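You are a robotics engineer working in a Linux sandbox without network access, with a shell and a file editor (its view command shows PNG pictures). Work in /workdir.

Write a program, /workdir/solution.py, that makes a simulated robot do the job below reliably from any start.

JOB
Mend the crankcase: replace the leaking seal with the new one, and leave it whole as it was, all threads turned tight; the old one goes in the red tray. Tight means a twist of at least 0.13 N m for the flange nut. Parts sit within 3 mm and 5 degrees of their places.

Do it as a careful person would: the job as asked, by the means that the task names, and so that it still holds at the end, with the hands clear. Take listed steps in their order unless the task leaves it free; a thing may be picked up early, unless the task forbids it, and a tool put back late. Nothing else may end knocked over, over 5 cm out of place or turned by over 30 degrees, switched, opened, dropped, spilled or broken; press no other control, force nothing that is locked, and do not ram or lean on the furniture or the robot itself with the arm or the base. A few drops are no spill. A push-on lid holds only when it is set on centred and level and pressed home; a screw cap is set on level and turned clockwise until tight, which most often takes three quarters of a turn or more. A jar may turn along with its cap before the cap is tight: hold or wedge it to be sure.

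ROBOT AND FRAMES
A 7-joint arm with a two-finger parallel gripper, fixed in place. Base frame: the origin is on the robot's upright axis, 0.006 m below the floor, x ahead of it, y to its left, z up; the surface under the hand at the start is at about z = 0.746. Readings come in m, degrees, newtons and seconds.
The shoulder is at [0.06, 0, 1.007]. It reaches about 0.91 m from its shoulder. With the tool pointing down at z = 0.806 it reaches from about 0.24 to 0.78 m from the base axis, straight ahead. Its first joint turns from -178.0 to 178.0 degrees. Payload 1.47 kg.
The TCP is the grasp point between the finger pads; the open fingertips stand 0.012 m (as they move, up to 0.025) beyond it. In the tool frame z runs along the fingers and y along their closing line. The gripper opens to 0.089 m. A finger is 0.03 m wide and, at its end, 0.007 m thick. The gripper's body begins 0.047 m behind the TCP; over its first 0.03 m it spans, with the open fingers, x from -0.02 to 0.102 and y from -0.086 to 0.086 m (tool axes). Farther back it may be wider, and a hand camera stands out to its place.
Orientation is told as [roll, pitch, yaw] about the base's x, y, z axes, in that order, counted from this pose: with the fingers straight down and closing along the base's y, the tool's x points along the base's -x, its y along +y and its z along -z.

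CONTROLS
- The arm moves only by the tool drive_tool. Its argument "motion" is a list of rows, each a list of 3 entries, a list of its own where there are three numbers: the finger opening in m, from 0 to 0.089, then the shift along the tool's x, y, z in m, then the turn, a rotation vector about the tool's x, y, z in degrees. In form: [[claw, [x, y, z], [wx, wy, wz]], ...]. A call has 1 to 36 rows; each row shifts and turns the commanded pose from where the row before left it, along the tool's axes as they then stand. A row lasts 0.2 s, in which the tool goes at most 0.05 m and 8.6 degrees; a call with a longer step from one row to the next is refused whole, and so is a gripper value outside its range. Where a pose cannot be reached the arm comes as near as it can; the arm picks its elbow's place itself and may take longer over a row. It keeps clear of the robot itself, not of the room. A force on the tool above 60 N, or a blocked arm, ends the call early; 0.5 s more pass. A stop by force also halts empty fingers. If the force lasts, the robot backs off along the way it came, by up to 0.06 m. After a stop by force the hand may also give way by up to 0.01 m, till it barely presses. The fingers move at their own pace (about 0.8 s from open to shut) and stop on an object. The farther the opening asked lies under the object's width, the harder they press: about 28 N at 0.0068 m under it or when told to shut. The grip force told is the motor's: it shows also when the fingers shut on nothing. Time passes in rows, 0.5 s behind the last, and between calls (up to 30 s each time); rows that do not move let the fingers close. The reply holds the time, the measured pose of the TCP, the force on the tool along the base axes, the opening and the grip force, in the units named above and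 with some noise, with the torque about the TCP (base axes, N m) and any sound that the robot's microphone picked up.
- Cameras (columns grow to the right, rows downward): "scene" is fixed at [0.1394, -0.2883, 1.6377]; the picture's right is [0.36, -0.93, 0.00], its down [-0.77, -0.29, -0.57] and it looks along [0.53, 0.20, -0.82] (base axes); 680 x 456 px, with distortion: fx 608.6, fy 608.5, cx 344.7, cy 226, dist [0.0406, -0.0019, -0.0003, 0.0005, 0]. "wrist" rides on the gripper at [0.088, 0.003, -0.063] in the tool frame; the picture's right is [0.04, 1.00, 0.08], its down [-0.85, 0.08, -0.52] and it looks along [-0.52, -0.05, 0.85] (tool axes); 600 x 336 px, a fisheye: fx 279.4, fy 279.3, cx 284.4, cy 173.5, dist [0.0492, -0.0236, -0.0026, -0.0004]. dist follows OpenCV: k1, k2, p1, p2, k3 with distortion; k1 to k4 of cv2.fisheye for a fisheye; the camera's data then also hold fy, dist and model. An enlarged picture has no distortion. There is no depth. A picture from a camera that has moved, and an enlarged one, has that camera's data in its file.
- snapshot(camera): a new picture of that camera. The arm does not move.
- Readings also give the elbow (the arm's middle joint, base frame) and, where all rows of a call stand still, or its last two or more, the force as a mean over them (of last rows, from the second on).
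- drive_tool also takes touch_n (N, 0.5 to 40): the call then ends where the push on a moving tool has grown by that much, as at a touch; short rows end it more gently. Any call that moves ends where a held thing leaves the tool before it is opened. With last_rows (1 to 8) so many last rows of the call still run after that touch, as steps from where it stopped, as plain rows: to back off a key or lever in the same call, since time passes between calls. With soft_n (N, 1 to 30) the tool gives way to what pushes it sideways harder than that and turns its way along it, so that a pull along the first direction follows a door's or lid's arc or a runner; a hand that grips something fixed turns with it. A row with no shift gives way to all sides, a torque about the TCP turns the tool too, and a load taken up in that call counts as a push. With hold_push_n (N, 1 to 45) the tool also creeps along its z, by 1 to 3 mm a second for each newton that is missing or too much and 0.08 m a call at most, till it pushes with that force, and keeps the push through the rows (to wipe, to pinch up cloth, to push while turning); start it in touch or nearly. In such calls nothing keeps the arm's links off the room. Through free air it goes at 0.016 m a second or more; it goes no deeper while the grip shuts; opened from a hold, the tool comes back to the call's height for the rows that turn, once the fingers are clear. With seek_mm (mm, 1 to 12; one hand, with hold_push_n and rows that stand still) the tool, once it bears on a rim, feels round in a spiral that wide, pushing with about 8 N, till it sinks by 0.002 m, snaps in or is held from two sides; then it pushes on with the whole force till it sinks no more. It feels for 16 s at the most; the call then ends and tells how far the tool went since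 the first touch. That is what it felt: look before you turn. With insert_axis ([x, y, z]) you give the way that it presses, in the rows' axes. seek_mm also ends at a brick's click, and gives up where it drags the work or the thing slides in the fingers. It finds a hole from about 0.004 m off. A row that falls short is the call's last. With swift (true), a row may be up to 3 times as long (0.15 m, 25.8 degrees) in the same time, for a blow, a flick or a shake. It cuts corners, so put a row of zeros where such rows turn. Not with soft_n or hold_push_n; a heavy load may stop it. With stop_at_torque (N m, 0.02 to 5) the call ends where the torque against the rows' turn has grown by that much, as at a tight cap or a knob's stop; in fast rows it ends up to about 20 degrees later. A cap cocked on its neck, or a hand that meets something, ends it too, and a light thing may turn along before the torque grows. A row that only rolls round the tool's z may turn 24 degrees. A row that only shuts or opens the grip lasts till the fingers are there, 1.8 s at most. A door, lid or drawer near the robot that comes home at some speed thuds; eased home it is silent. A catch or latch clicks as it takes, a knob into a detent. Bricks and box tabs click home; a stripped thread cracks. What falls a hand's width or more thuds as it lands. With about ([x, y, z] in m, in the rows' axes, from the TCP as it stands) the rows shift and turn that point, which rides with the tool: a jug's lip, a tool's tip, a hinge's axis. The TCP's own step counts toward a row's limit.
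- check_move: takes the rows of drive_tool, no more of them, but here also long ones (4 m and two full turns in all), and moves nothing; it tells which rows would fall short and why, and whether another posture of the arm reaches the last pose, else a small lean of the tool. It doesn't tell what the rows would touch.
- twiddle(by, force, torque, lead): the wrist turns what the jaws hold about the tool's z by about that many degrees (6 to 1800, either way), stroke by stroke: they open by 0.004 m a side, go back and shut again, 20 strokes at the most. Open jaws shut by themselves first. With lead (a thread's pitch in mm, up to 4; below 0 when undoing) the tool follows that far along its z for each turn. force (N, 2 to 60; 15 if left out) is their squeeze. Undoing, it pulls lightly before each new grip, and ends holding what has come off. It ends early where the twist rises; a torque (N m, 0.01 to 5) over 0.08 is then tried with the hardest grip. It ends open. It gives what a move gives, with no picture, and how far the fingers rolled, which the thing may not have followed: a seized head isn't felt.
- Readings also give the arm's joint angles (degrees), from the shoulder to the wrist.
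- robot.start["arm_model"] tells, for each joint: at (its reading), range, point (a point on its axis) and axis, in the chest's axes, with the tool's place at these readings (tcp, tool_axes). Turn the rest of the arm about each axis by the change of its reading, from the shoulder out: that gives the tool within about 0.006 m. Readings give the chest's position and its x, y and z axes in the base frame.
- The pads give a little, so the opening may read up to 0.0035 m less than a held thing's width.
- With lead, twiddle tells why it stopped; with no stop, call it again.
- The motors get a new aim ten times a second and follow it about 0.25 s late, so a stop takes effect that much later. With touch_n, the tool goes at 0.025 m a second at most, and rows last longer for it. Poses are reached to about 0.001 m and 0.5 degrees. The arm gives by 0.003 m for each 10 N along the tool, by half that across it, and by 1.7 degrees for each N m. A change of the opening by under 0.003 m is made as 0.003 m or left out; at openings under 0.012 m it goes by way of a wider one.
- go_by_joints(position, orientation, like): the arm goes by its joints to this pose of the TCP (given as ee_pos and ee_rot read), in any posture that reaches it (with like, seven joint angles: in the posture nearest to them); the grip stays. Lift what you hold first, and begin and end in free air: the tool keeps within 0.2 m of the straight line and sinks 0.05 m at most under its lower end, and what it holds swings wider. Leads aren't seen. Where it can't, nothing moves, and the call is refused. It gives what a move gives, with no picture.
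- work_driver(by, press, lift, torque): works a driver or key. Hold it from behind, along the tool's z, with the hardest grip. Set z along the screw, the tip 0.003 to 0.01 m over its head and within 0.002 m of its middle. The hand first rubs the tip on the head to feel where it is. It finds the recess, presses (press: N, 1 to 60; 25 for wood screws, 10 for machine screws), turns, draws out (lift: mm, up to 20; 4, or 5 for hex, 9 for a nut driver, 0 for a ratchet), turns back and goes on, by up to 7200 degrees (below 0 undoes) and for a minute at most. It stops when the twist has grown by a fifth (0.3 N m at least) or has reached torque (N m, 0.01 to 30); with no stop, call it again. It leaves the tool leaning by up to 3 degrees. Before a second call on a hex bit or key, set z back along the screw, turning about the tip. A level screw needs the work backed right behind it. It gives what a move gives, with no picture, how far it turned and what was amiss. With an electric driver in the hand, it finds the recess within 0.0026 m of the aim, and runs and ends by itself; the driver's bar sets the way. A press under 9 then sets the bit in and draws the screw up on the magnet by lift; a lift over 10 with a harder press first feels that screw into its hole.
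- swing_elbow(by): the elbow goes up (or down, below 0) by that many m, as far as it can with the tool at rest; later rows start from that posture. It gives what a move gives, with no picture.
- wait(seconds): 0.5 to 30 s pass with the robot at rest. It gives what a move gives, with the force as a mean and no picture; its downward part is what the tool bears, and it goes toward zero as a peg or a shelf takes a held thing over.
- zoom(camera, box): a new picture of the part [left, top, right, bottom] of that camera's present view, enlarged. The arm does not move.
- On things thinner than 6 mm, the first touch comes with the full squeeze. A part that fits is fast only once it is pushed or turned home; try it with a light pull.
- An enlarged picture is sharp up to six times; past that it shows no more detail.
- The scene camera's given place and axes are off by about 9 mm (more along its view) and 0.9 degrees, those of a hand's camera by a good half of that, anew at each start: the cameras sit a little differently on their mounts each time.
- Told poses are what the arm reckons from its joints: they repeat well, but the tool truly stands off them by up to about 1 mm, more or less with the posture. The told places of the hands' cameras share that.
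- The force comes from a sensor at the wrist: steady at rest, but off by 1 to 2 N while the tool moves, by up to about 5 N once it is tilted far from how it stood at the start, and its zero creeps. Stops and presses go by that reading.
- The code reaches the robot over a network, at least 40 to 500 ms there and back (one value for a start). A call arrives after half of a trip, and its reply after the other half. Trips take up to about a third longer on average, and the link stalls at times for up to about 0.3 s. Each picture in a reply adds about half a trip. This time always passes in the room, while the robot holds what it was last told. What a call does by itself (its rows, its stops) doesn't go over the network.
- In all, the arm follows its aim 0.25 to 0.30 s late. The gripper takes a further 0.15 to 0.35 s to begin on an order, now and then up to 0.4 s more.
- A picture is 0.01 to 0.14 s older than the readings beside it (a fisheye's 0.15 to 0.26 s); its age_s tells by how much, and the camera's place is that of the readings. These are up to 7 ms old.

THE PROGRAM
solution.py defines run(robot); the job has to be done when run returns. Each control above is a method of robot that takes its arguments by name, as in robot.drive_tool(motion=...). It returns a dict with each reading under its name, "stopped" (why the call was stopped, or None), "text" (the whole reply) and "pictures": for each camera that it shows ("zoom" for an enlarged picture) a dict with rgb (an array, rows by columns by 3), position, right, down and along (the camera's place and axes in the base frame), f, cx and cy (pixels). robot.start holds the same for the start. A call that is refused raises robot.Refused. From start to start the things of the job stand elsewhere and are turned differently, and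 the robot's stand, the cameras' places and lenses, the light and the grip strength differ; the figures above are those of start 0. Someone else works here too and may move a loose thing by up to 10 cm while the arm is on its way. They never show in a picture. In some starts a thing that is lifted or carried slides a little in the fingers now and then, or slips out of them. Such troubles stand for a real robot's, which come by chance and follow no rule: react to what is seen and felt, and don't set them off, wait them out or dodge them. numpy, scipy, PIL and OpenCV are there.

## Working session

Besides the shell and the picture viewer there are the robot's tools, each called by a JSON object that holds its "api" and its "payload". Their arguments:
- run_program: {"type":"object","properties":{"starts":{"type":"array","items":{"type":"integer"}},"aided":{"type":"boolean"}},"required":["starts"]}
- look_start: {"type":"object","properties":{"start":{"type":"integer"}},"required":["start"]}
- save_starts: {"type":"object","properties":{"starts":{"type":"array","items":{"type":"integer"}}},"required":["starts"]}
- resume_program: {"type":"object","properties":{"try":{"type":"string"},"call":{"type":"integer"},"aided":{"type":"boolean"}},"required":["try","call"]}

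Start 0 reads:
clock: 0.0
ee_pos: [0.3911, 0.0474, 1.1143]
ee_rot: [0.0, 0.0, 0.0]
contact_force: [0.0, 0.0, 0.0]
ft_torque: [0.0, 0.0, 0.0]
width: 0.0888
gripper_force: 0.0
joint angles: [66.2, -38.6, -38.0, 117.1, -22.7, 94.6, -147.1]
elbow: [0.0289, -0.1508, 1.2621]
chest position: [0.0, 0.0001, 1.007]
chest axes: [[1.0, -0.0004, 0.0], [0.0004, 1.0, 0.0], [0.0, 0.0, 1.0]]
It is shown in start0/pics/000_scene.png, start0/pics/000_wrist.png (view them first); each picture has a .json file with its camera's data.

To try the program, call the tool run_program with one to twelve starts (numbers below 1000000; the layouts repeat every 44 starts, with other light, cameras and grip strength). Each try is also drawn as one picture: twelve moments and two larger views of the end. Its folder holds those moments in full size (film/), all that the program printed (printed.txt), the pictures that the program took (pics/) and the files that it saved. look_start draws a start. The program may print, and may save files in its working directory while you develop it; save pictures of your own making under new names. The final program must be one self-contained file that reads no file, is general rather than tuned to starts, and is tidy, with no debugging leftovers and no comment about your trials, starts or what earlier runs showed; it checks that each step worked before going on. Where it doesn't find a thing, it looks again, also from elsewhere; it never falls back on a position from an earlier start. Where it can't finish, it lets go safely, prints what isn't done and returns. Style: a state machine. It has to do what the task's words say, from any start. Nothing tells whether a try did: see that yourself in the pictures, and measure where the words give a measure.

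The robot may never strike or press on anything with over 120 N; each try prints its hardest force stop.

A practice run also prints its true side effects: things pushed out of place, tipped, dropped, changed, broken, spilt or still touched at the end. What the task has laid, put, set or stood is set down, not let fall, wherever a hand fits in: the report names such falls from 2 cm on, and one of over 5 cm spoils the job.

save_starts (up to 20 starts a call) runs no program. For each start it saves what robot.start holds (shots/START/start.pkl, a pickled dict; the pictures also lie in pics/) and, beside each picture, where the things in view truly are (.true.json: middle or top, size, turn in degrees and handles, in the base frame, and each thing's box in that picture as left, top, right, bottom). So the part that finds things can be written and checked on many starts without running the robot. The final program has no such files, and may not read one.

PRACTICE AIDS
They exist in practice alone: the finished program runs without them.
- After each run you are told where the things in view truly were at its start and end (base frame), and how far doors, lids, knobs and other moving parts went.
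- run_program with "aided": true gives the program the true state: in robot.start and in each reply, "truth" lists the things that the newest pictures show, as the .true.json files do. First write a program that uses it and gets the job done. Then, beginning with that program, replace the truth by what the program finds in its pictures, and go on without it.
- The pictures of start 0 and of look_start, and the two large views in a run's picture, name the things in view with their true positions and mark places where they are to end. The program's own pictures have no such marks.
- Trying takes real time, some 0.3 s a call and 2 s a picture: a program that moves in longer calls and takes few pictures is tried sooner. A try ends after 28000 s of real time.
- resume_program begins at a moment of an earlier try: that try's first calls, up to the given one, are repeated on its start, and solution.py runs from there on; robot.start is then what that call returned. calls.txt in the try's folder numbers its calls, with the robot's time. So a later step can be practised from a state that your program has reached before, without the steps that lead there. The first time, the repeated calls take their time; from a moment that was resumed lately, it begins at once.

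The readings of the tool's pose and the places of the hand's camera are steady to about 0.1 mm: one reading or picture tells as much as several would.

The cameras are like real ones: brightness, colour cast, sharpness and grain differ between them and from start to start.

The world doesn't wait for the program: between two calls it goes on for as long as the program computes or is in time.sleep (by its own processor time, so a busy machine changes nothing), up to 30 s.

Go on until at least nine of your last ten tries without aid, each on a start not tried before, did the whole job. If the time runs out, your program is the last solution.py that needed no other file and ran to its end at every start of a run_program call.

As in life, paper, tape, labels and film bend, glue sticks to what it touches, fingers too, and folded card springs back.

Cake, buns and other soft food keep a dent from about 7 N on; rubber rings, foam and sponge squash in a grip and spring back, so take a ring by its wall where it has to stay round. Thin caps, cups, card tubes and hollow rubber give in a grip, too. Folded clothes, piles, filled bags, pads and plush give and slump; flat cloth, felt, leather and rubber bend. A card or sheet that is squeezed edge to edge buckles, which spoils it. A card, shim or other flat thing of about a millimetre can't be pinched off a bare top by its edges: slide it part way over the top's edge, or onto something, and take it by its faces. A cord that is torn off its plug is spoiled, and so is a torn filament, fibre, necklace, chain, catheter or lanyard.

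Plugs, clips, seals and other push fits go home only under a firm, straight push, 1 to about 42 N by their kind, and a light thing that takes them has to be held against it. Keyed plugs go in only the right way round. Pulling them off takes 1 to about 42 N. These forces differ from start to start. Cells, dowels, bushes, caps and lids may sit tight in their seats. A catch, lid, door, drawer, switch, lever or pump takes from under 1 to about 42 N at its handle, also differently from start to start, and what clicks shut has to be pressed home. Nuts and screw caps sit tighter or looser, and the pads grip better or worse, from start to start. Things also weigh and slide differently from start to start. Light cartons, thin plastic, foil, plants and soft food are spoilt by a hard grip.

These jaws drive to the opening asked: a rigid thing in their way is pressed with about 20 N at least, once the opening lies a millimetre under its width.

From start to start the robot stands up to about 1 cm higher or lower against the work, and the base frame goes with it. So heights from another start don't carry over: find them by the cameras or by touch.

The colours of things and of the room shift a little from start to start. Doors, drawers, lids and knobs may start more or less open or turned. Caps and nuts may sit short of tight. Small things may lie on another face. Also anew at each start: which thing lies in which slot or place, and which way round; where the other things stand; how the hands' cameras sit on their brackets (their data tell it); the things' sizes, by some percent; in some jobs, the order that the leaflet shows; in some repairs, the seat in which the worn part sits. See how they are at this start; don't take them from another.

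```bash
cd /workdir && ls -laR . | head -50 && cat start0/pics/*.json && nproc && free -g && python3 -c "import cv2, numpy, scipy; print(cv2.__version__, numpy.__version__, scipy.__version__)"
```

```text
.:
total 16
drwxr-xr-x  4 agent agent 4096 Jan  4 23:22 .
drwxr-xr-x 22 root  root  4096 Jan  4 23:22 ..
drwxr-xr-x  2 agent agent 4096 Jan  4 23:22 pics
drwxr-xr-x  3 agent agent 4096 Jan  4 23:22 start0

./pics:
total 8
drwxr-xr-x 2 agent agent 4096 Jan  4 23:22 .
drwxr-xr-x 4 agent agent 4096 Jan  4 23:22 ..

./start0:
total 12
drwxr-xr-x 3 agent agent 4096 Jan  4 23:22 .
drwxr-xr-x 4 agent agent 4096 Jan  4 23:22 ..
drwxr-xr-x 2 agent agent 4096 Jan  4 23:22 pics

./start0/pics:
total 768
drwxr-xr-x 2 agent agent   4096 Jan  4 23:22 .
drwxr-xr-x 3 agent agent   4096 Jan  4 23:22 ..
-rw-r--r-- 1 agent agent    278 Jan  1  1970 000_scene.json
-rw-r--r-- 1 agent agent 475211 Jan  1  1970 000_scene.png
-rw-r--r-- 1 agent agent    277 Jan  1  1970 000_wrist.json
-rw-r--r-- 1 agent agent 290219 Jan  1  1970 000_wrist.png
{"position": [0.1394, -0.2883, 1.6377], "right": [0.3563, -0.9344, 0.0], "down": [-0.7666, -0.2923, -0.5718], "along": [0.5342, 0.2037, -0.8204], "f": 608.6, "cx": 344.7, "cy": 226.0, "fy": 608.5, "dist": [0.0406, -0.0019, -0.0003, 0.0005, 0], "model": "radial", "age_s": 0.027}{"position": [0.3032, 0.0491, 1.1766], "right": [-0.0399, 0.9959, -0.0805], "down": [0.8516, 0.076, 0.5188], "along": [0.5228, -0.0479, -0.8511], "f": 279.4, "cx": 284.4, "cy": 173.5, "fy": 279.3, "dist": [0.0492, -0.0236, -0.0026, -0.0004], "model": "fisheye", "age_s": 0.207}2
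               total        used        free      shared  buff/cache   available
Mem:               3           0           3           0           0           3
Swap:              0           0           0
4.12.0 2.3.5 1.16.1
```

View /workdir/start0/pics/000_scene.png

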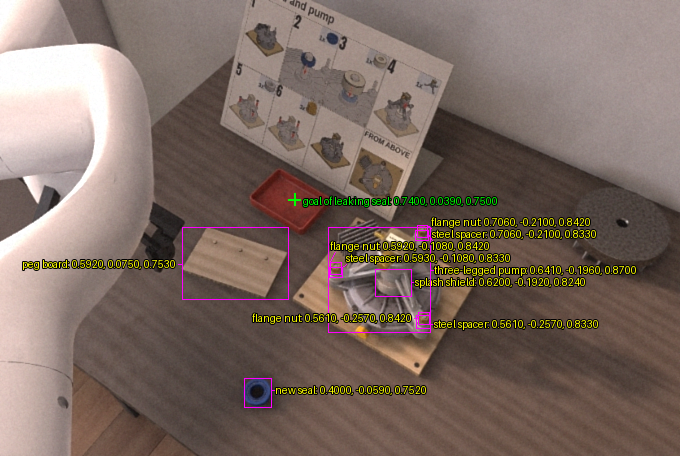

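View /workdir/start0/pics/000_wrist.png

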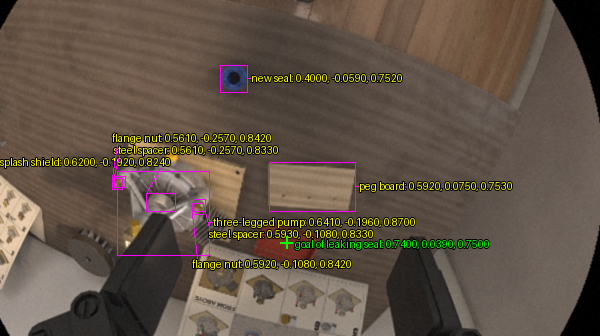

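{"api": "save_starts", "payload": {"starts": [0,1,2,3,4,5,6,7,8,9,10,11,12,13,14,15,16,17,18,19]}}

```text
shots/0: start.pkl, pics/000_scene.true.json, pics/000_wrist.true.json
shots/1: start.pkl, pics/000_scene.true.json, pics/000_wrist.true.json
shots/2: start.pkl, pics/000_scene.true.json, pics/000_wrist.true.json
shots/3: start.pkl, pics/000_scene.true.json, pics/000_wrist.true.json
shots/4: start.pkl, pics/000_scene.true.json, pics/000_wrist.true.json
shots/5: start.pkl, pics/000_scene.true.json, pics/000_wrist.true.json
shots/6: start.pkl, pics/000_scene.true.json, pics/000_wrist.true.json
shots/7: start.pkl, pics/000_scene.true.json, pics/000_wrist.true.json
shots/8: start.pkl, pics/000_scene.true.json, pics/000_wrist.true.json
shots/9: start.pkl, pics/000_scene.true.json, pics/000_wrist.true.json
shots/10: start.pkl, pics/000_scene.true.json, pics/000_wrist.true.json
shots/11: start.pkl, pics/000_scene.true.json, pics/000_wrist.true.json
shots/12: start.pkl, pics/000_scene.true.json, pics/000_wrist.true.json
shots/13: start.pkl, pics/000_scene.true.json, pics/000_wrist.true.json
shots/14: start.pkl, pics/000_scene.true.json, pics/000_wrist.true.json
shots/15: start.pkl, pics/000_scene.true.json, pics/000_wrist.true.json
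shots/16: start.pkl, pics/000_scene.true.json, pics/000_wrist.true.json
shots/17: start.pkl, pics/000_scene.true.json, pics/000_wrist.true.json
shots/18: start.pkl, pics/000_scene.true.json, pics/000_wrist.true.json
shots/19: start.pkl, pics/000_scene.true.json, pics/000_wrist.true.json
```

{"api": "look_start", "payload": {"start": 1}}

```text
clock: 0.0
ee_pos: [0.385, -0.0605, 1.0843]
ee_rot: [0.1, 0.0, -0.1]
contact_force: [-0.1, 0.1, -0.1]
ft_torque: [-0.01, -0.02, 0.0]
width: 0.0887
gripper_force: 0.0
joint angles: [-85.6, -52.0, 45.2, 121.6, 34.5, 98.7, 132.1]
elbow: [0.081, 0.2102, 1.2159]
chest position: [-0.0001, 0.0002, 1.007]
chest axes: [[1.0, -0.0003, 0.0], [0.0003, 1.0, 0.0], [0.0, 0.0, 1.0]]
pictures: runs/002_start1/pics/000_scene.png, runs/002_start1/pics/000_wrist.png
```

```bash
cd /workdir && ls shots/0 shots/0/pics && cat shots/0/pics/000_scene.true.json && echo && python3 -c "
import pickle
d=pickle.load(open('shots/0/start.pkl','rb'))
for k,v in d.items():
    if k=='pictures':
        for c,p in v.items():
            print(c,{a:(b.shape if a=='rgb' else b) for a,b in p.items()})
    else: print(k,repr(v))
"
```

```text
shots/0:
pics
start.pkl

shots/0/pics:
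000_scene.json
000_scene.png
000_scene.true.json
000_wrist.json
000_wrist.png
000_wrist.true.json
{"time_s": 0.0, "things": [{"name": "splash shield", "centre": [0.62, -0.192, 0.824], "size": [0.055, 0.055, 0.024], "yaw": -102.0, "tilt": 0, "foot_top_z": [0.813, 0.836], "box": [375, 269, 411, 296]}, {"name": "three-legged pump", "centre": [0.641, -0.196, 0.87], "size": [0.174, 0.154, 0.103], "yaw": -102.0, "tilt": 0, "foot_top_z": [0.818, 0.921], "box": [328, 227, 430, 332]}, {"name": "steel spacer", "centre": [0.706, -0.21, 0.833], "size": [0.019, 0.018, 0.008], "yaw": -102.0, "tilt": 0, "foot_top_z": [0.829, 0.836], "box": [415, 230, 428, 240]}, {"name": "steel spacer", "centre": [0.593, -0.108, 0.833], "size": [0.019, 0.018, 0.008], "yaw": -102.0, "tilt": 0, "foot_top_z": [0.829, 0.836], "box": [329, 267, 342, 277]}, {"name": "steel spacer", "centre": [0.561, -0.257, 0.833], "size": [0.019, 0.018, 0.008], "yaw": -102.0, "tilt": 0, "foot_top_z": [0.829, 0.836], "box": [416, 315, 430, 328]}, {"name": "new seal", "centre": [0.4, -0.059, 0.752], "size": [0.039, 0.039, 0.013], "yaw": 88.0, "tilt": 0, "foot_top_z": [0.746, 0.759], "box": [244, 378, 271, 407]}, {"name": "flange nut", "centre": [0.706, -0.21, 0.842], "size": [0.016, 0.016, 0.011], "yaw": -102.0, "tilt": 0, "foot_top_z": [0.836, 0.847], "box": [417, 225, 427, 237]}, {"name": "flange nut", "centre": [0.592, -0.108, 0.842], "size": [0.016, 0.016, 0.011], "yaw": -102.0, "tilt": 0, "foot_top_z": [0.836, 0.847], "box": [330, 262, 341, 274]}, {"name": "flange nut", "centre": [0.561, -0.257, 0.842], "size": [0.016, 0.016, 0.011], "yaw": -102.0, "tilt": 0, "foot_top_z": [0.836, 0.847], "box": [418, 312, 429, 324]}, {"name": "red tray", "top": [0.74, 0.039, 0.75], "size": [0.117, 0.081], "yaw": -105.0}, {"name": "peg board",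 "centre": [0.592, 0.075, 0.753], "size": [0.153, 0.092, 0.014], "yaw": -89.0, "tilt": 0, "foot_top_z": [0.746, 0.76], "box": [182, 227, 288, 299]}]}
stopped None
text 'clock: 0.0\nee_pos: [0.3911, 0.0474, 1.1143]\nee_rot: [0.0, 0.0, 0.0]\ncontact_force: [0.0, 0.0, 0.0]\nft_torque: [0.0, 0.0, 0.0]\nwidth: 0.0888\ngripper_force: 0.0\njoint angles: [66.2, -38.6, -38.0, 117.1, -22.7, 94.6, -147.1]\nelbow: [0.0289, -0.1508, 1.2621]\nchest position: [0.0, 0.0001, 1.007]\nchest axes: [[1.0, -0.0004, 0.0], [0.0004, 1.0, 0.0], [0.0, 0.0, 1.0]]'
clock 0.0
ee_pos [0.3911, 0.0474, 1.1143]
ee_rot [0.0, 0.0, 0.0]
contact_force [0.0, 0.0, 0.0]
ft_torque [0.0, 0.0, 0.0]
width 0.0888
gripper_force 0.0
joint angles [66.2, -38.6, -38.0, 117.1, -22.7, 94.6, -147.1]
elbow [0.0289, -0.1508, 1.2621]
chest position [0.0, 0.0001, 1.007]
chest axes [[1.0, -0.0004, 0.0], [0.0004, 1.0, 0.0], [0.0, 0.0, 1.0]]
scene {'position': array([ 0.1394, -0.2883,  1.6377]), 'right': array([ 0.3563, -0.9344,  0.    ]), 'down': array([-0.7666, -0.2923, -0.5718]), 'along': array([ 0.5342,  0.2037, -0.8204]), 'f': 608.6, 'cx': 344.7, 'cy': 226.0, 'fy': 608.5, 'dist': array([ 0.0406, -0.0019, -0.0003,  0.0005,  0.    ]), 'model': 'radial', 'age_s': 0.027, 'rgb': (456, 680, 3)}
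wrist {'position': array([0.3032, 0.0491, 1.1766]), 'right': array([-0.0399,  0.9959, -0.0805]), 'down': array([0.8516, 0.076 , 0.5188]), 'along': array([ 0.5228, -0.0479, -0.8511]), 'f': 279.4, 'cx': 284.4, 'cy': 173.5, 'fy': 279.3, 'dist': array([ 0.0492, -0.0236, -0.0026, -0.0004]), 'model': 'fisheye', 'age_s': 0.207, 'rgb': (336, 600, 3)}
arm_model {'at': [66.23, -38.59, -38.03, 117.1, -22.68, 94.61, -147.13], 'range': [[-175.0, 175.0], [-116.0, 118.0], [-175.0, 175.0], [-3.0, 181.0], [-175.0, 175.0], [-95.0, 178.0], [-175.0, 175.0]], 'point': [[0.06, 0.0, 0.0], [0.06, 0.0, 0.0], [-0.0137, -0.1672, 0.229], [0.029, -0.1507, 0.2548], [0.3271, 0.0062, 0.3539], [0.3271, 0.0062, 0.3539], [0.391, 0.0474, 0.257]], 'axis': [[0.0, 0.0, 1.0], [-0.9152, 0.4031, 0.0], [-0.2514, -0.5708, 0.7817], [-0.5267, 0.7582, 0.3843], [0.8374, 0.5405, 0.0813], [-0.5423, 0.8402, 0.0], [0.0007, 0.0005, -1.0]], 'slides': [False, False, False, False, False, False, False], 'tcp': [0.3911, 0.0475, 0.1072], 'tool_axes': [[-1.0, 0.0005, -0.0007], [0.0005, 1.0, 0.0005], [0.0007, 0.0005, -1.0]]}
```

View /workdir/runs/002_start1/pics/000_scene.png

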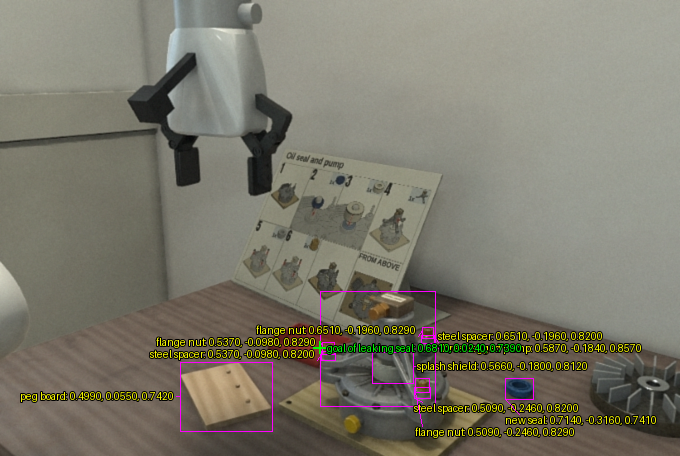

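{"api": "save_starts", "payload": {"starts": [20,21,22,23,24,25,26,27,28,29,30,31,32,33,34,35,36,37,38,39]}}

```text
shots/20: start.pkl, pics/000_scene.true.json, pics/000_wrist.true.json
shots/21: start.pkl, pics/000_scene.true.json, pics/000_wrist.true.json
shots/22: start.pkl, pics/000_scene.true.json, pics/000_wrist.true.json
shots/23: start.pkl, pics/000_scene.true.json, pics/000_wrist.true.json
shots/24: start.pkl, pics/000_scene.true.json, pics/000_wrist.true.json
shots/25: start.pkl, pics/000_scene.true.json, pics/000_wrist.true.json
shots/26: start.pkl, pics/000_scene.true.json, pics/000_wrist.true.json
shots/27: start.pkl, pics/000_scene.true.json, pics/000_wrist.true.json
shots/28: start.pkl, pics/000_scene.true.json, pics/000_wrist.true.json
shots/29: start.pkl, pics/000_scene.true.json, pics/000_wrist.true.json
shots/30: start.pkl, pics/000_scene.true.json, pics/000_wrist.true.json
shots/31: start.pkl, pics/000_scene.true.json, pics/000_wrist.true.json
shots/32: start.pkl, pics/000_scene.true.json, pics/000_wrist.true.json
shots/33: start.pkl, pics/000_scene.true.json, pics/000_wrist.true.json
shots/34: start.pkl, pics/000_scene.true.json, pics/000_wrist.true.json
shots/35: start.pkl, pics/000_scene.true.json, pics/000_wrist.true.json
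shots/36: start.pkl, pics/000_scene.true.json, pics/000_wrist.true.json
shots/37: start.pkl, pics/000_scene.true.json, pics/000_wrist.true.json
shots/38: start.pkl, pics/000_scene.true.json, pics/000_wrist.true.json
shots/39: start.pkl, pics/000_scene.true.json, pics/000_wrist.true.json
```

{"api": "save_starts", "payload": {"starts": [40,41,42,43,44,45,46,47,88,89]}}

```text
shots/40: start.pkl, pics/000_scene.true.json, pics/000_wrist.true.json
shots/41: start.pkl, pics/000_scene.true.json, pics/000_wrist.true.json
shots/42: start.pkl, pics/000_scene.true.json, pics/000_wrist.true.json
shots/43: start.pkl, pics/000_scene.true.json, pics/000_wrist.true.json
shots/44: start.pkl, pics/000_scene.true.json, pics/000_wrist.true.json
shots/45: start.pkl, pics/000_scene.true.json, pics/000_wrist.true.json
shots/46: start.pkl, pics/000_scene.true.json, pics/000_wrist.true.json
shots/47: start.pkl, pics/000_scene.true.json, pics/000_wrist.true.json
shots/88: start.pkl, pics/000_scene.true.json, pics/000_wrist.true.json
shots/89: start.pkl, pics/000_scene.true.json, pics/000_wrist.true.json
```

```bash
cd /workdir && mkdir -p dev view && cat > dev/survey.py <<'E'
import pickle, json, numpy as np, cv2
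S=list(range(48))+[88,89]
for s in S:
    d=pickle.load(open(f'shots/{s}/start.pkl','rb'))
    T={}
    for c in ('scene','wrist'):
        for t in json.load(open(f'shots/{s}/pics/000_{c}.true.json'))['things']:
            T.setdefault(t['name'],{})[tuple(t.get('centre',t.get('top')))]=t
    print('==',s,'ee',d['ee_pos'],d['ee_rot'],'cam',d['pictures']['scene']['position'],d['pictures']['scene']['rgb'].shape,d['pictures']['scene']['f'],'wr',d['pictures']['wrist']['rgb'].shape,d['pictures']['wrist']['f'],d['pictures']['wrist'].get('model'), d['joint angles'])
    for n in T:
        if n in('steel spacer',):continue
        for k,t in list(T[n].items())[:1]:
            print('   ',n,k,t['size'],t['yaw'],t.get('tilt'),t.get('foot_top_z'), len(T[n]))
for g in range(4):
    ims=[]
    for s in S[g*12:g*12+12]:
        d=pickle.load(open(f'shots/{s}/start.pkl','rb'))
        im=cv2.resize(d['pictures']['scene']['rgb'],(510,342),interpolation=cv2.INTER_AREA)[:,:,::-1].copy()
        cv2.putText(im,str(s),(5,25),0,0.8,(0,255,0),2); ims.append(im)
    cv2.imwrite(f'view/scene{g}.png',np.vstack([np.hstack(ims[i*3:i*3+3]) for i in range(4)]))
E
python3 dev/survey.py | head -120
```

```text
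== 0 ee [0.3911, 0.0474, 1.1143] [0.0, 0.0, 0.0] cam [ 0.1394 -0.2883  1.6377] (456, 680, 3) 608.6 wr (336, 600, 3) 279.4 fisheye [66.2, -38.6, -38.0, 117.1, -22.7, 94.6, -147.1]
    splash shield (0.62, -0.192, 0.824) [0.055, 0.055, 0.024] -102.0 0 [0.813, 0.836] 1
    three-legged pump (0.641, -0.196, 0.87) [0.174, 0.154, 0.103] -102.0 0 [0.818, 0.921] 1
    new seal (0.4, -0.059, 0.752) [0.039, 0.039, 0.013] 88.0 0 [0.746, 0.759] 1
    flange nut (0.706, -0.21, 0.842) [0.016, 0.016, 0.011] -102.0 0 [0.836, 0.847] 3
    red tray (0.74, 0.039, 0.75) [0.117, 0.081] -105.0 None None 1
    peg board (0.592, 0.075, 0.753) [0.153, 0.092, 0.014] -89.0 0 [0.746, 0.76] 1
== 1 ee [0.385, -0.0605, 1.0843] [0.1, 0.0, -0.1] cam [-0.1326 -0.4907  1.2005] (456, 680, 3) 620.8 wr (336, 600, 3) 265.6 fisheye [-85.6, -52.0, 45.2, 121.6, 34.5, 98.7, 132.1]
    splash shield (0.566, -0.18, 0.812) [0.054, 0.054, 0.024] -101.0 0 [0.801, 0.824] 1
    three-legged pump (0.587, -0.184, 0.857) [0.172, 0.152, 0.102] -101.0 0 [0.806, 0.908] 1
    new seal (0.714, -0.316, 0.741) [0.039, 0.039, 0.013] -168.0 0 [0.735, 0.748] 1
    flange nut (0.651, -0.196, 0.829) [0.016, 0.016, 0.01] -101.0 0 [0.824, 0.835] 3
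    red tray (0.681, 0.024, 0.739) [0.111, 0.082] -97.0 None None 1
    peg board (0.499, 0.055, 0.742) [0.151, 0.09, 0.014] -124.0 0 [0.735, 0.749] 1
== 2 ee [0.001, -0.463, 1.1601] [0.0, 0.0, 0.0] cam [ 0.0142 -0.3605  1.786 ] (456, 680, 3) 608.6 wr (336, 600, 3) 269.1 fisheye [-97.2, 0.8, 0.0, 84.2, 0.0, 95.0, 82.8]
    splash shield (0.218, -0.579, 0.822) [0.055, 0.055, 0.024] -143.0 0 [0.81, 0.833] 1
    three-legged pump (0.231, -0.596, 0.867) [0.174, 0.154, 0.103] -143.0 0 [0.815, 0.918] 1
    new seal (0.155, -0.714, 0.749) [0.039, 0.039, 0.013] -106.0 0 [0.743, 0.756] 1
    flange nut (0.271, -0.649, 0.839) [0.016, 0.016, 0.01] -143.0 0 [0.833, 0.844] 3
    red tray (0.444, -0.485, 0.747) [0.113, 0.089] -141.0 None None 1
== 3 ee [0.3794, 0.1676, 1.1158] [0.0, 0.0, 0.0] cam [0.1959 0.0041 1.7696] (456, 680, 3) 620.8 wr (336, 600, 3) 273.0 fisheye [70.6, -27.1, -31.7, 113.7, -13.9, 89.8, -138.2]
    splash shield (0.588, -0.079, 0.817) [0.055, 0.055, 0.024] -86.0 0 [0.805, 0.829] 1
    three-legged pump (0.61, -0.078, 0.863) [0.174, 0.154, 0.103] -86.0 0 [0.811, 0.914] 1
    new seal (0.48, -0.171, 0.745) [0.039, 0.039, 0.013] -72.0 0 [0.738, 0.752] 1
    flange nut (0.676, -0.073, 0.834) [0.016, 0.016, 0.011] -86.0 0 [0.829, 0.84] 3
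    red tray (0.648, 0.131, 0.742) [0.114, 0.091] -92.0 None None 1
    peg board (0.474, 0.212, 0.745) [0.153, 0.092, 0.014] -26.0 0 [0.738, 0.753] 1
== 4 ee [0.421, 0.2548, 1.192] [-0.1, 0.0, 0.1] cam [0.3149 0.1595 1.797 ] (456, 680, 3) 614.7 wr (336, 600, 3) 279.6 fisheye [33.3, -1.8, 1.9, 81.5, 0.0, 100.4, -145.0]
    splash shield (0.56, -0.141, 0.816) [0.056, 0.056, 0.025] -97.0 0 [0.804, 0.828] 1
    three-legged pump (0.582, -0.144, 0.862) [0.179, 0.158, 0.106] -97.0 0 [0.809, 0.915] 1
    new seal (0.671, -0.281, 0.742) [0.04, 0.04, 0.014] 103.0 0 [0.735, 0.749] 1
    flange nut (0.649, -0.152, 0.833) [0.017, 0.017, 0.011] -97.0 0 [0.828, 0.839] 3
    red tray (0.67, 0.107, 0.739) [0.109, 0.09] -97.0 None None 1
== 5 ee [0.3825, -0.0836, 1.1134] [0.0, 0.0, 0.0] cam [ 0.0139 -0.4275  1.2603] (456, 680, 3) 620.8 wr (336, 600, 3) 279.7 fisheye [-83.8, -45.0, 42.4, 116.6, 28.9, 98.7, 133.8]
    splash shield (0.649, -0.03, 0.817) [0.054, 0.054, 0.024] -87.0 0 [0.805, 0.829] 1
    three-legged pump (0.671, -0.029, 0.862) [0.173, 0.153, 0.102] -87.0 0 [0.811, 0.913] 1
    new seal (0.509, 0.104, 0.745) [0.039, 0.039, 0.013] -59.0 0 [0.738, 0.752] 1
    flange nut (0.736, -0.025, 0.834) [0.016, 0.016, 0.01] -87.0 0 [0.828, 0.839] 3
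    red tray (0.705, 0.269, 0.742) [0.116, 0.084] -62.0 None None 1
== 6 ee [0.3297, -0.3875, 1.1353] [0.0, 0.0, 0.0] cam [ 0.3502 -0.6313  1.5835] (456, 680, 3) 603.3 wr (336, 600, 3) 266.1 fisheye [-54.2, 0.5, -1.0, 88.7, 0.0, 90.8, 124.8]
    splash shield (0.621, -0.136, 0.807) [0.053, 0.053, 0.023] -85.0 0 [0.795, 0.818] 1
    three-legged pump (0.642, -0.134, 0.851) [0.169, 0.149, 0.1] -85.0 0 [0.801, 0.901] 1
    new seal (0.513, -0.273, 0.737) [0.038, 0.038, 0.013] 126.0 0 [0.73, 0.743] 1
    flange nut (0.706, -0.128, 0.823) [0.016, 0.016, 0.01] -85.0 0 [0.818, 0.828] 3
    red tray (0.671, 0.065, 0.734) [0.106, 0.08] -87.0 None None 1
== 7 ee [0.3677, -0.0826, 1.1994] [0.0, 0.0, 0.0] cam [ 0.2252 -0.2005  1.8277] (456, 680, 3) 627.0 wr (336, 600, 3) 273.1 fisheye [-88.3, -40.7, 39.1, 99.9, 26.2, 111.6, 133.6]
    splash shield (0.458, -0.435, 0.823) [0.056, 0.056, 0.024] -125.0 0 [0.811, 0.835] 1
    three-legged pump (0.477, -0.448, 0.869) [0.177, 0.156, 0.105] -125.0 0 [0.817, 0.921] 1
    new seal (0.291, -0.581, 0.75) [0.04, 0.04, 0.014] 91.0 0 [0.743, 0.756] 1
    flange nut (0.531, -0.486, 0.84) [0.017, 0.017, 0.011] -125.0 0 [0.835, 0.846] 3
    red tray (0.678, -0.26, 0.747) [0.11, 0.081] -127.0 None None 1
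== 8 ee [0.4154, 0.1758, 1.129] [0.1, 0.0, 0.0] cam [ 0.1785 -0.414   1.4568] (456, 680, 3) 627.0 wr (336, 600, 3) 288.0 fisheye [68.6, -18.5, -34.0, 105.3, -10.2, 90.1, -144.1]
    splash shield (0.576, 0.07, 0.83) [0.057, 0.057, 0.025] -79.0 0 [0.817, 0.842] 1
    three-legged pump (0.598, 0.074, 0.877) [0.182, 0.161, 0.108] -79.0 0 [0.823, 0.931] 1
    new seal (0.744, 0.136, 0.754) [0.041, 0.041, 0.014] -92.0 0 [0.747, 0.761] 1
    flange nut (0.666, 0.088, 0.848) [0.017, 0.017, 0.011] -79.0 0 [0.842, 0.853] 3
    red tray (0.604, 0.303, 0.752) [0.109, 0.083] -78.0 None None 2
    peg board (0.424, 0.307, 0.755) [0.16, 0.096, 0.015] -50.0 0 [0.747, 0.762] 1
== 9 ee [0.3427, 0.2818, 1.1731] [0.0, 0.0, 0.0] cam [ 0.0722 -0.5318  1.4025] (456, 680, 3) 608.6 wr (336, 600, 3) 293.2 fisheye [44.3, -11.8, 0.5, 95.4, 0.1, 96.4, -135.2]
    splash shield (0.579, -0.063, 0.813) [0.054, 0.054, 0.024] -88.0 0 [0.801, 0.825] 1
    three-legged pump (0.601, -0.063, 0.858) [0.173, 0.152, 0.102] -88.0 0 [0.807, 0.909] 1
    new seal (0.708, -0.193, 0.741) [0.039, 0.039, 0.013] 139.0 0 [0.735, 0.748] 1
    flange nut (0.666, -0.061, 0.83) [0.016, 0.016, 0.01] -88.0 0 [0.825, 0.835] 3
    red tray (0.636, 0.219, 0.739) [0.122, 0.088] -90.0 None None 1
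== 10 ee [0.4333, 0.2058, 1.1241] [0.0, 0.0, 0.0] cam [ 0.1853 -0.46    1.5233] (456, 680, 3) 608.6 wr (336, 600, 3) 267.1 fisheye [50.6, -9.7, -19.3, 101.0, -3.2, 88.2, -148.3]
    splash shield (0.571, -0.106, 0.817) [0.054, 0.054, 0.023] -92.0 0 [0.805, 0.828] 1
    three-legged pump (0.593, -0.107, 0.861) [0.171, 0.151, 0.102] -92.0 0 [0.81, 0.912] 1
    new seal (0.759, -0.134, 0.746) [0.039, 0.039, 0.013] -139.0 0 [0.739, 0.752] 1
    flange nut (0.657, -0.109, 0.833) [0.016, 0.016, 0.01] -92.0 0 [0.828, 0.839] 3
    red tray (0.674, 0.096, 0.743) [0.108, 0.079] -74.0 None None 1
    peg board (0.503, 0.136, 0.746) [0.15, 0.09, 0.014] -122.0 0 [0.739, 0.753] 1
== 11 ee [0.3602, -0.1441, 1.1279] [-0.1, 0.1, 0.0] cam [0.2788 0.1566 1.832 ] (456, 680, 3) 584.9 wr (336, 600, 3) 269.1 fisheye [-96.9, -45.0, 42.4, 113.7, 29.0, 101.2, 122.0]
    splash shield (0.587, 0.102, 0.826) [0.054, 0.054, 0.024] -76.0 0 [0.814, 0.838] 1
    three-legged pump (0.608, 0.108, 0.871) [0.172, 0.152, 0.102] -76.0 0 [0.82, 0.922] 1
    new seal (0.68, -0.041, 0.755) [0.039, 0.039, 0.013] -173.0 0 [0.748, 0.761] 1
    flange nut (0.671, 0.124, 0.843) [0.016, 0.016, 0.01] -76.0 0 [0.838, 0.848] 3
    red tray (0.803, 0.137, 0.752) [0.123, 0.087] -5.0 None None 1
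== 12 ee [0.3734, 0.1183, 1.0885] [0.0, 0.0, -0.1] cam [0.2719 0.0295 1.7142] (456, 680, 3) 620.8 wr (336, 600, 3) 284.6 fisheye [71.3, -36.6, -35.3, 122.1, -20.2, 89.1, -137.9]
    splash shield (0.542, -0.175, 0.809) [0.054, 0.054, 0.024] -96.0 0 [0.798, 0.821] 1
    three-legged pump (0.564, -0.177, 0.854) [0.172, 0.152, 0.102] -96.0 0 [0.803, 0.905] 1
    new seal (0.651, -0.344, 0.738) [0.039, 0.039, 0.013] -98.0 0 [0.732, 0.745] 1
    flange nut (0.629, -0.184, 0.826) [0.016, 0.016, 0.01] -96.0 0 [0.821, 0.832] 3
    red tray (0.646, 0.02, 0.735) [0.112, 0.078] -100.0 None None 1
    peg board (0.486, 0.043, 0.739) [0.151, 0.091, 0.014] -103.0 0 [0.731, 0.746] 1
== 13 ee [0.3152, -0.3399, 1.1781] [-0.2, -0.1, 0.0] cam [-0.2514 -0.4843  1.5126] (456, 680, 3) 602.6 wr (336, 600, 3) 286.1 fisheye [-53.0, -6.6, -0.1, 89.3, 0.0, 97.2, 127.0]
    splash shield (0.462, -0.389, 0.823) [0.057, 0.057, 0.025] -122.0 0 [0.811, 0.836] 1
    three-legged pump (0.481, -0.401, 0.871) [0.182, 0.161, 0.108] -122.0 0 [0.817, 0.925] 1
    new seal (0.404, -0.633, 0.748) [0.041, 0.041, 0.014] 100.0 0 [0.741, 0.755] 1
    flange nut (0.54, -0.437, 0.841) [0.017, 0.017, 0.011] -122.0 0 [0.836, 0.847] 3
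    red tray (0.634, -0.234, 0.745) [0.108, 0.08] -111.0 None None 1
== 14 ee [0.3816, -0.2769, 1.0964] [0.1, 0.0, -0.1] cam [0.0548 0.4622 1.3839] (456, 680, 3) 621.9 wr (336, 600, 3) 265.4 fisheye [-34.3, -10.3, -5.8, 106.6, -1.0, 83.7, 140.2]
    splash shield (0.664, -0.118, 0.825) [0.053, 0.053, 0.023] -87.0 0 [0.814, 0.837] 1
    three-legged pump (0.685, -0.117, 0.869) [0.168, 0.149, 0.1] -87.0 0 [0.819, 0.919] 1
    new seal (0.765, -0.316, 0.756) [0.038, 0.038, 0.013] 22.0 0 [0.749, 0.762] 1
    flange nut (0.748, -0.114, 0.842) [0.016, 0.016, 0.01] -87.0 0 [0.837, 0.847] 3
    red tray (0.733, 0.115, 0.753) [0.121, 0.087] -84.0 None None 1
== 15 ee [0.4574, -0.148, 1.1685] [0.0, 0.0, 0.0] cam [ 0.2138 -0.5059  1.5533] (456, 680, 3) 602.6 wr (336, 600, 3) 283.0 fisheye [-57.5, -8.9, 32.7, 91.5, 4.8, 95.9, 155.4]
    splash shield (0.587, -0.172, 0.818) [0.053, 0.053, 0.023] -101.0 0 [0.807, 0.83] 1
    three-legged pump (0.608, -0.176, 0.862) [0.168, 0.149, 0.1] -101.0 0 [0.812, 0.912] 1
    new seal (0.476, 0.028, 0.749) [0.038, 0.038, 0.013] 62.0 0 [0.742, 0.755] 1
    flange nut (0.67, -0.188, 0.835) [0.016, 0.016, 0.01] -101.0 0 [0.83, 0.84] 3
    red tray (0.741, 0.019, 0.747) [0.117, 0.087] -96.0 None None 1
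== 16 ee [0.3839, 0.3227, 1.1553] [-0.1, 0.0, 0.0] cam [ 0.1875 -0.3885  1.3744] (456, 680, 3) 530.8 wr (336, 600, 3) 270.3 fisheye [44.8, -1.4, 0.2, 87.4, -0.1, 94.1, -135.1]
    splash shield (0.617, 0.104, 0.809) [0.054, 0.054, 0.024] -79.0 0 [0.797, 0.821] 1
    three-legged pump (0.638, 0.108, 0.854) [0.172, 0.152, 0.102] -79.0 0 [0.803, 0.905] 1
    new seal (0.471, 0.053, 0.738) [0.039, 0.039, 0.013] -115.0 0 [0.731, 0.745] 1
    flange nut (0.702, 0.121, 0.826) [0.016, 0.016, 0.01] -79.0 0 [0.821, 0.831] 3
    red tray (0.653, 0.321, 0.736) [0.108, 0.091] -100.0 None None 1
    peg board (0.465, 0.342, 0.738) [0.151, 0.09, 0.014] -65.0 0 [0.731, 0.746] 1
== 17 ee [0.3308, -0.3239, 1.1741] [0.0, -0.2, -0.3] cam [ 0.4948 -0.6743  1.5799] (456, 680, 3) 620.8 wr (336, 600, 3) 271.3 fisheye [-12.3, -9.1, -33.2, 90.8, -4.9, 96.7, 134.5]
    splash shield (0.647, -0.179, 0.824) [0.056, 0.056, 0.025] -94.0 0 [0.812, 0.836] 1
    three-legged pump (0.67, -0.181, 0.871) [0.179, 0.158, 0.106] -94.0 0 [0.818, 0.924] 1
    new seal (0.464, -0.228, 0.75) [0.04, 0.04, 0.014] 142.0 0 [0.743, 0.757] 1
    flange nut (0.737, -0.185, 0.842) [0.017, 0.017, 0.011] -94.0 0 [0.836, 0.847] 3
    red tray (0.748, 0.089, 0.747) [0.109, 0.091] -110.0 None None 1
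== 18 ee [0.4056, -0.0685, 1.1338] [0.0, 0.0, 0.0] cam [0.3335 0.249  1.85  ] (456, 680, 3) 608.6 wr (336, 600, 3) 260.5 fisheye [-88.4, -44.1, 46.4, 109.5, 31.0, 102.3, 135.9]
    splash shield (0.641, -0.019, 0.813) [0.056, 0.056, 0.024] -82.0 0 [0.801, 0.825] 1
    three-legged pump (0.663, -0.016, 0.859) [0.177, 0.156, 0.105] -82.0 0 [0.807, 0.912] 1
    new seal (0.764, -0.225, 0.74) [0.04, 0.04, 0.014] 148.0 0 [0.733, 0.747] 1
    flange nut (0.729, -0.006, 0.831) [0.017, 0.017, 0.011] -82.0 0 [0.825, 0.836] 3Traceback (most recent call last):
  File "/workdir/dev/survey.py", line 13, in <module>
    print('   ',n,k,t['size'],t['yaw'],t.get('tilt'),t.get('foot_top_z'), len(T[n]))
    ~~~~~^^^^^^^^^^^^^^^^^^^^^^^^^^^^^^^^^^^^^^^^^^^^^^^^^^^^^^^^^^^^^^^^^^^^^^^^^^^
BrokenPipeError: [Errno 32] Broken pipe
```

```bash
cd /workdir && python3 dev/survey.py > dev/survey.txt; grep -E "^    [a-z]" dev/survey.txt | awk '{print $1,$2}' | sort | uniq -c
```

```text
     50 flange nut
     50 new seal
     23 peg board
     49 red tray
     50 splash shield
     50 three-legged pump
```

View /workdir/view/scene0.png

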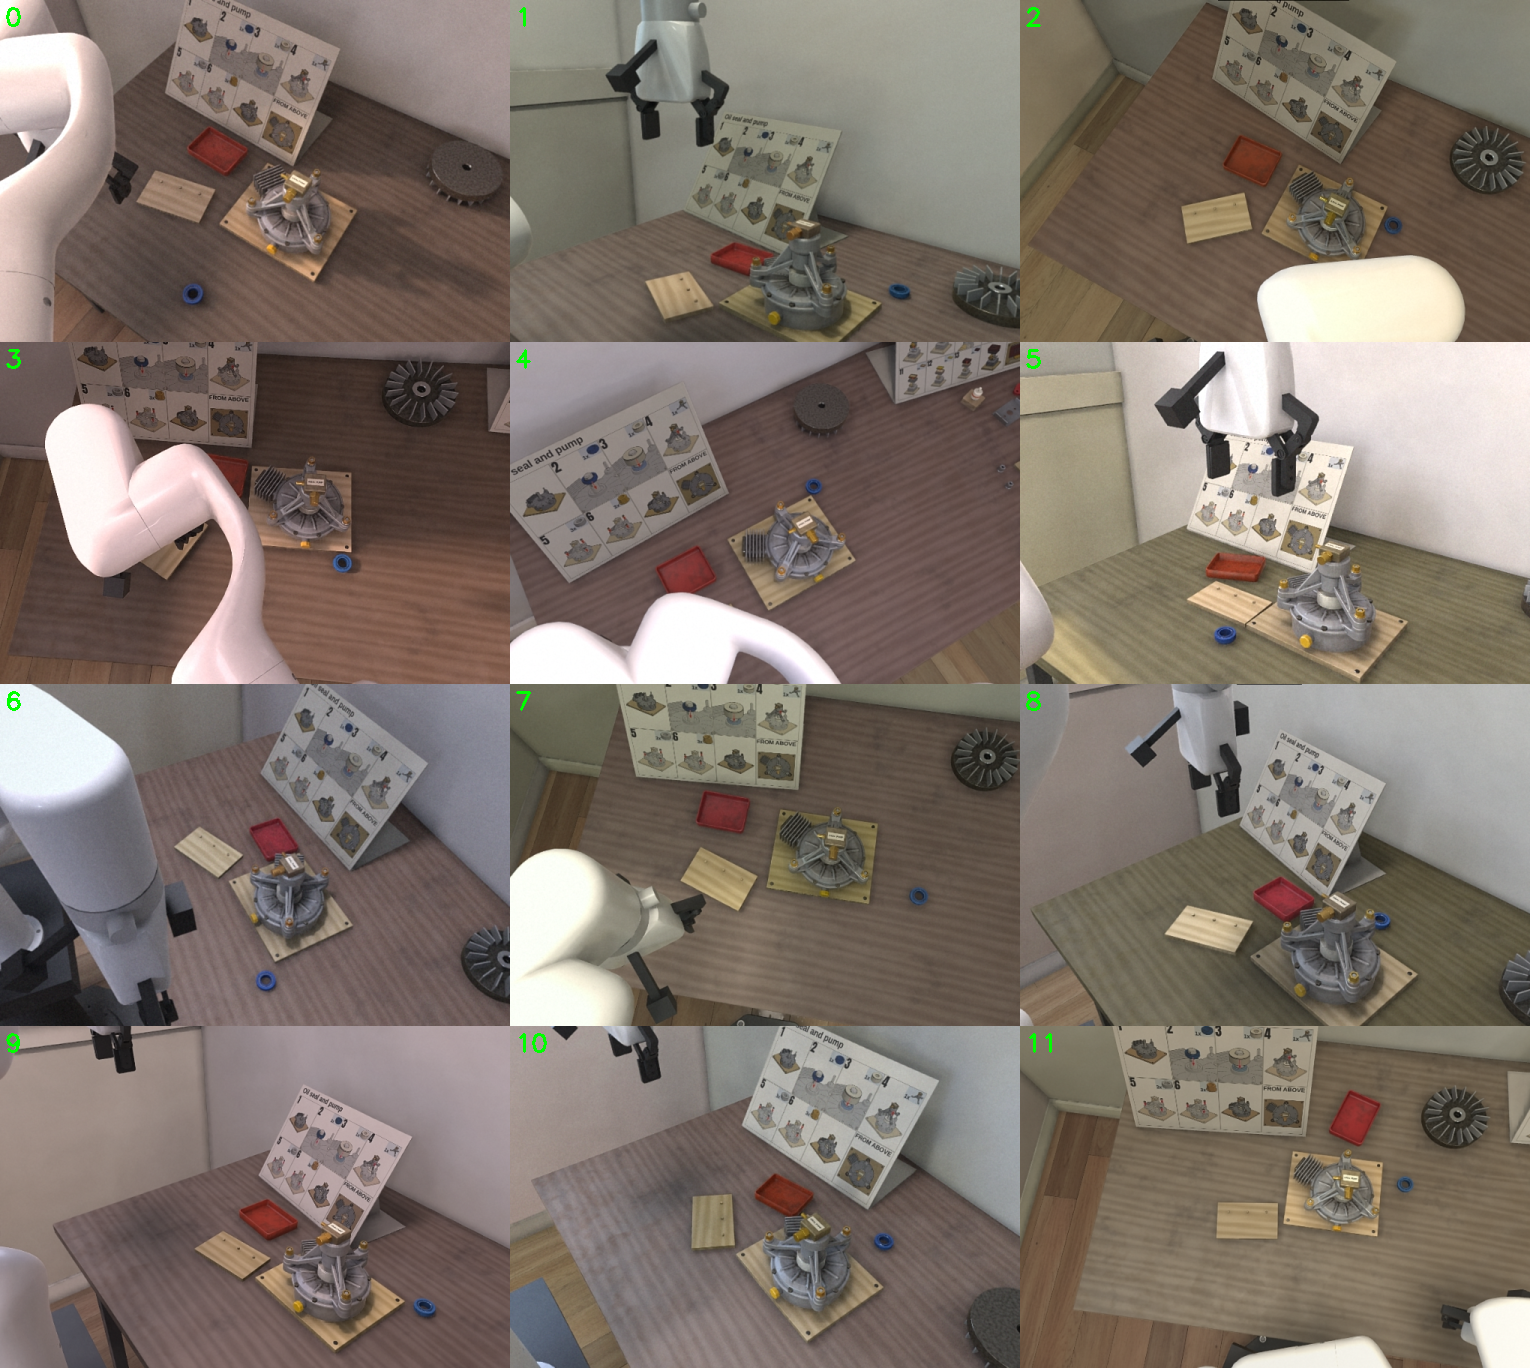

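```bash
cd /workdir && cat > solution.py <<'E'
import numpy as np, cv2
def proj(p,X):
    d=np.asarray(X)-p['position']
    return p['cx']+p['f']*d@p['right']/(d@p['along']), p['cy']+p['f']*d@p['down']/(d@p['along'])
def run(robot):
    s=robot.start
    print(s.keys()); print(s['truth'])
    sc=s['pictures']['scene']
    T={t['name']:t for t in (s['truth']['things'] if isinstance(s['truth'],dict) else s['truth'])}
    def z(X,h):
        u,v=proj(sc,X)
        r=robot.zoom(camera='scene',box=[int(u-h*1.5),int(v-h),int(u+h*1.5),int(v+h)])
        print(r['text']); print({k:(v.shape if k=='rgb' else v) for k,v in r['pictures']['zoom'].items()}); print(r.get('truth'))
    r=robot.zoom(camera='scene',box=[310,50,540,280])
    r=robot.zoom(camera='scene',box=[360,80,480,180])
    z(T['splash shield']['centre'],75)
    z(T['splash shield']['centre'],38)
    z(T['new seal']['centre'],25)
    z(T['peg board']['centre'],45)
    print([a for a in dir(robot) if not a.startswith('_')])
E
```

```text
(no output)
```

{"api": "run_program", "payload": {"starts": [10], "aided": true}}

```text
start 10: the program ran to its end; ended at 3 s after 6 calls; force stops 0; side effects: none; picture: runs/005_start10/film.png
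truly, at the start (base frame, m): splash shield middle [0.571, -0.106, 0.817], turned -92.0 degrees; three-legged pump middle [0.593, -0.107, 0.861], turned -92.0 degrees; steel spacer middle [0.657, -0.109, 0.824], turned -92.0 degrees; steel spacer middle [0.53, -0.029, 0.824], turned -92.0 degrees; steel spacer middle [0.525, -0.179, 0.824], turned -92.0 degrees; new seal middle [0.759, -0.134, 0.746], turned -139.0 degrees; flange nut middle [0.657, -0.109, 0.833], turned -92.0 degrees; flange nut middle [0.53, -0.029, 0.833], turned -92.0 degrees; flange nut middle [0.525, -0.179, 0.833], turned -92.0 degrees; red tray top [0.674, 0.096, 0.743], turned -74.0 degrees; peg board middle [0.503, 0.136, 0.746], turned -122.0 degrees
truly, at the end (base frame, m): splash shield middle [0.571, -0.106, 0.817], turned -92.0 degrees; three-legged pump middle [0.593, -0.107, 0.861], turned -92.0 degrees; steel spacer middle [0.657, -0.109, 0.824], turned -92.0 degrees; steel spacer middle [0.53, -0.029, 0.824], turned -92.0 degrees; steel spacer middle [0.525, -0.179, 0.824], turned -92.0 degrees; new seal middle [0.759, -0.134, 0.746], turned -139.0 degrees; flange nut middle [0.657, -0.109, 0.833], turned -92.0 degrees; flange nut middle [0.53, -0.029, 0.833], turned -92.0 degrees; flange nut middle [0.525, -0.179, 0.833], turned -92.0 degrees; red tray top [0.674, 0.096, 0.743], turned -74.0 degrees; peg board middle [0.503, 0.136, 0.746], turned -122.0 degrees
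'centre': [0.657, -0.109, 0.833], 'size': [0.016, 0.016, 0.01], 'yaw': -92.0, 'tilt': 0, 'foot_top_z': [0.828, 0.839]}, {'name': 'flange nut', 'centre': [0.53, -0.029, 0.833], 'size': [0.016, 0.016, 0.01], 'yaw': -92.0, 'tilt': 0, 'foot_top_z': [0.828, 0.839]}, {'name': 'flange nut', 'centre': [0.525, -0.179, 0.833], 'size': [0.016, 0.016, 0.01], 'yaw': -92.0, 'tilt': 0, 'foot_top_z': [0.828, 0.839]}, {'name': 'red tray', 'top': [0.674, 0.096, 0.743], 'size': [0.108, 0.079], 'yaw': -74.0}, {'name': 'peg board', 'centre': [0.503, 0.136, 0.746], 'size': [0.15, 0.09, 0.014], 'yaw': -122.0, 'tilt': 0, 'foot_top_z': [0.739, 0.753]}]
5.06 times; it has an f, cx and cy of its own
{'position': array([ 0.1853, -0.46  ,  1.5233]), 'right': array([ 0.7963, -0.6049,  0.    ]), 'down': array([-0.426 , -0.5609, -0.7099]), 'along': array([ 0.4294,  0.5653, -0.7043]), 'f': 3079.0, 'cx': 664.7, 'cy': -19.2, 'age_s': 0.029, 'rgb': (455, 680, 3)}
[{'name': 'splash shield', 'centre': [0.571, -0.106, 0.817], 'size': [0.054, 0.054, 0.023], 'yaw': -92.0, 'tilt': 0, 'foot_top_z': [0.805, 0.828]}, {'name': 'three-legged pump', 'centre': [0.593, -0.107, 0.861], 'size': [0.171, 0.151, 0.102], 'yaw': -92.0, 'tilt': 0, 'foot_top_z': [0.81, 0.912]}, {'name': 'steel spacer', 'centre': [0.657, -0.109, 0.824], 'size': [0.019, 0.018, 0.008], 'yaw': -92.0, 'tilt': 0, 'foot_top_z': [0.821, 0.828]}, {'name': 'steel spacer', 'centre': [0.53, -0.029, 0.824], 'size': [0.019, 0.018, 0.008], 'yaw': -92.0, 'tilt': 0, 'foot_top_z': [0.821, 0.828]}, {'name': 'steel spacer', 'centre': [0.525, -0.179, 0.824], 'size': [0.019, 0.018, 0.008], 'yaw': -92.0, 'tilt': 0, 'foot_top_z': [0.821, 0.828]}, {'name': 'new seal', 'centre': [0.759, -0.134, 0.746], 'size': [0.039, 0.039, 0.013], 'yaw': -139.0, 'tilt': 0, 'foot_top_z':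 [0.739, 0.752]}, {'name': 'flange nut', 'centre': [0.657, -0.109, 0.833], 'size': [0.016, 0.016, 0.01], 'yaw': -92.0, 'tilt': 0, 'foot_top_z': [0.828, 0.839]}, {'name': 'flange nut', 'centre': [0.53, -0.029, 0.833], 'size': [0.016, 0.016, 0.01], 'yaw': -92.0, 'tilt': 0, 'foot_top_z': [0.828, 0.839]}, {'name': 'flange nut', 'centre': [0.525, -0.179, 0.833], 'size': [0.016, 0.016, 0.01], 'yaw': -92.0, 'tilt': 0, 'foot_top_z': [0.828, 0.839]}, {'name': 'red tray', 'top': [0.674, 0.096, 0.743], 'size': [0.108, 0.079], 'yaw': -74.0}, {'name': 'peg board', 'centre': [0.503, 0.136, 0.746], 'size': [0.15, 0.09, 0.014], 'yaw': -122.0, 'tilt': 0, 'foot_top_z': [0.739, 0.753]}]
['Refused', 'start']
```

```bash
cd /workdir && ls -R runs/005_start10 | head -50; cat runs/005_start10/calls.txt; cat > dev/mont.py <<'E'
import sys, cv2, numpy as np
out=sys.argv[1]; n=int(sys.argv[2]); fs=sys.argv[3:]
ims=[cv2.imread(f) for f in fs]
H=max(i.shape[0] for i in ims); W=max(i.shape[1] for i in ims)
cells=[]
for f,i in zip(fs,ims):
    c=np.zeros((H,W,3),np.uint8); c[:i.shape[0],:i.shape[1]]=i
    cv2.putText(c,f.split('/')[-1][:-4],(4,14),0,0.45,(0,255,0),1); cells.append(c)
while len(cells)%n: cells.append(np.zeros((H,W,3),np.uint8))
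cv2.imwrite(out,np.vstack([np.hstack(cells[k:k+n]) for k in range(0,len(cells),n)]))
E
python3 dev/mont.py view/m.png 2 runs/005_start10/pics/*zoom*.png
```

```text
runs/005_start10:
calls.txt
film
film.png
pics
printed.txt
solution.py

runs/005_start10/film:
00_0s.png
01_0s.png
02_0s.png
03_0s.png
04_0s.png
05_0s.png
06_3s.png
07_3s.png
08_3s.png
09_3s.png
10_3s.png
11_3s.png

runs/005_start10/pics:
000_scene.json
000_scene.png
000_wrist.json
000_wrist.png
001_zoom.json
001_zoom.png
002_zoom.json
002_zoom.png
003_zoom.json
003_zoom.png
004_zoom.json
004_zoom.png
005_zoom.json
005_zoom.png
006_zoom.json
006_zoom.png
1 0.2 s zoom
2 0.6 s zoom
3 1.1 s zoom
4 1.5 s zoom
5 2.0 s zoom
6 2.5 s zoom
```

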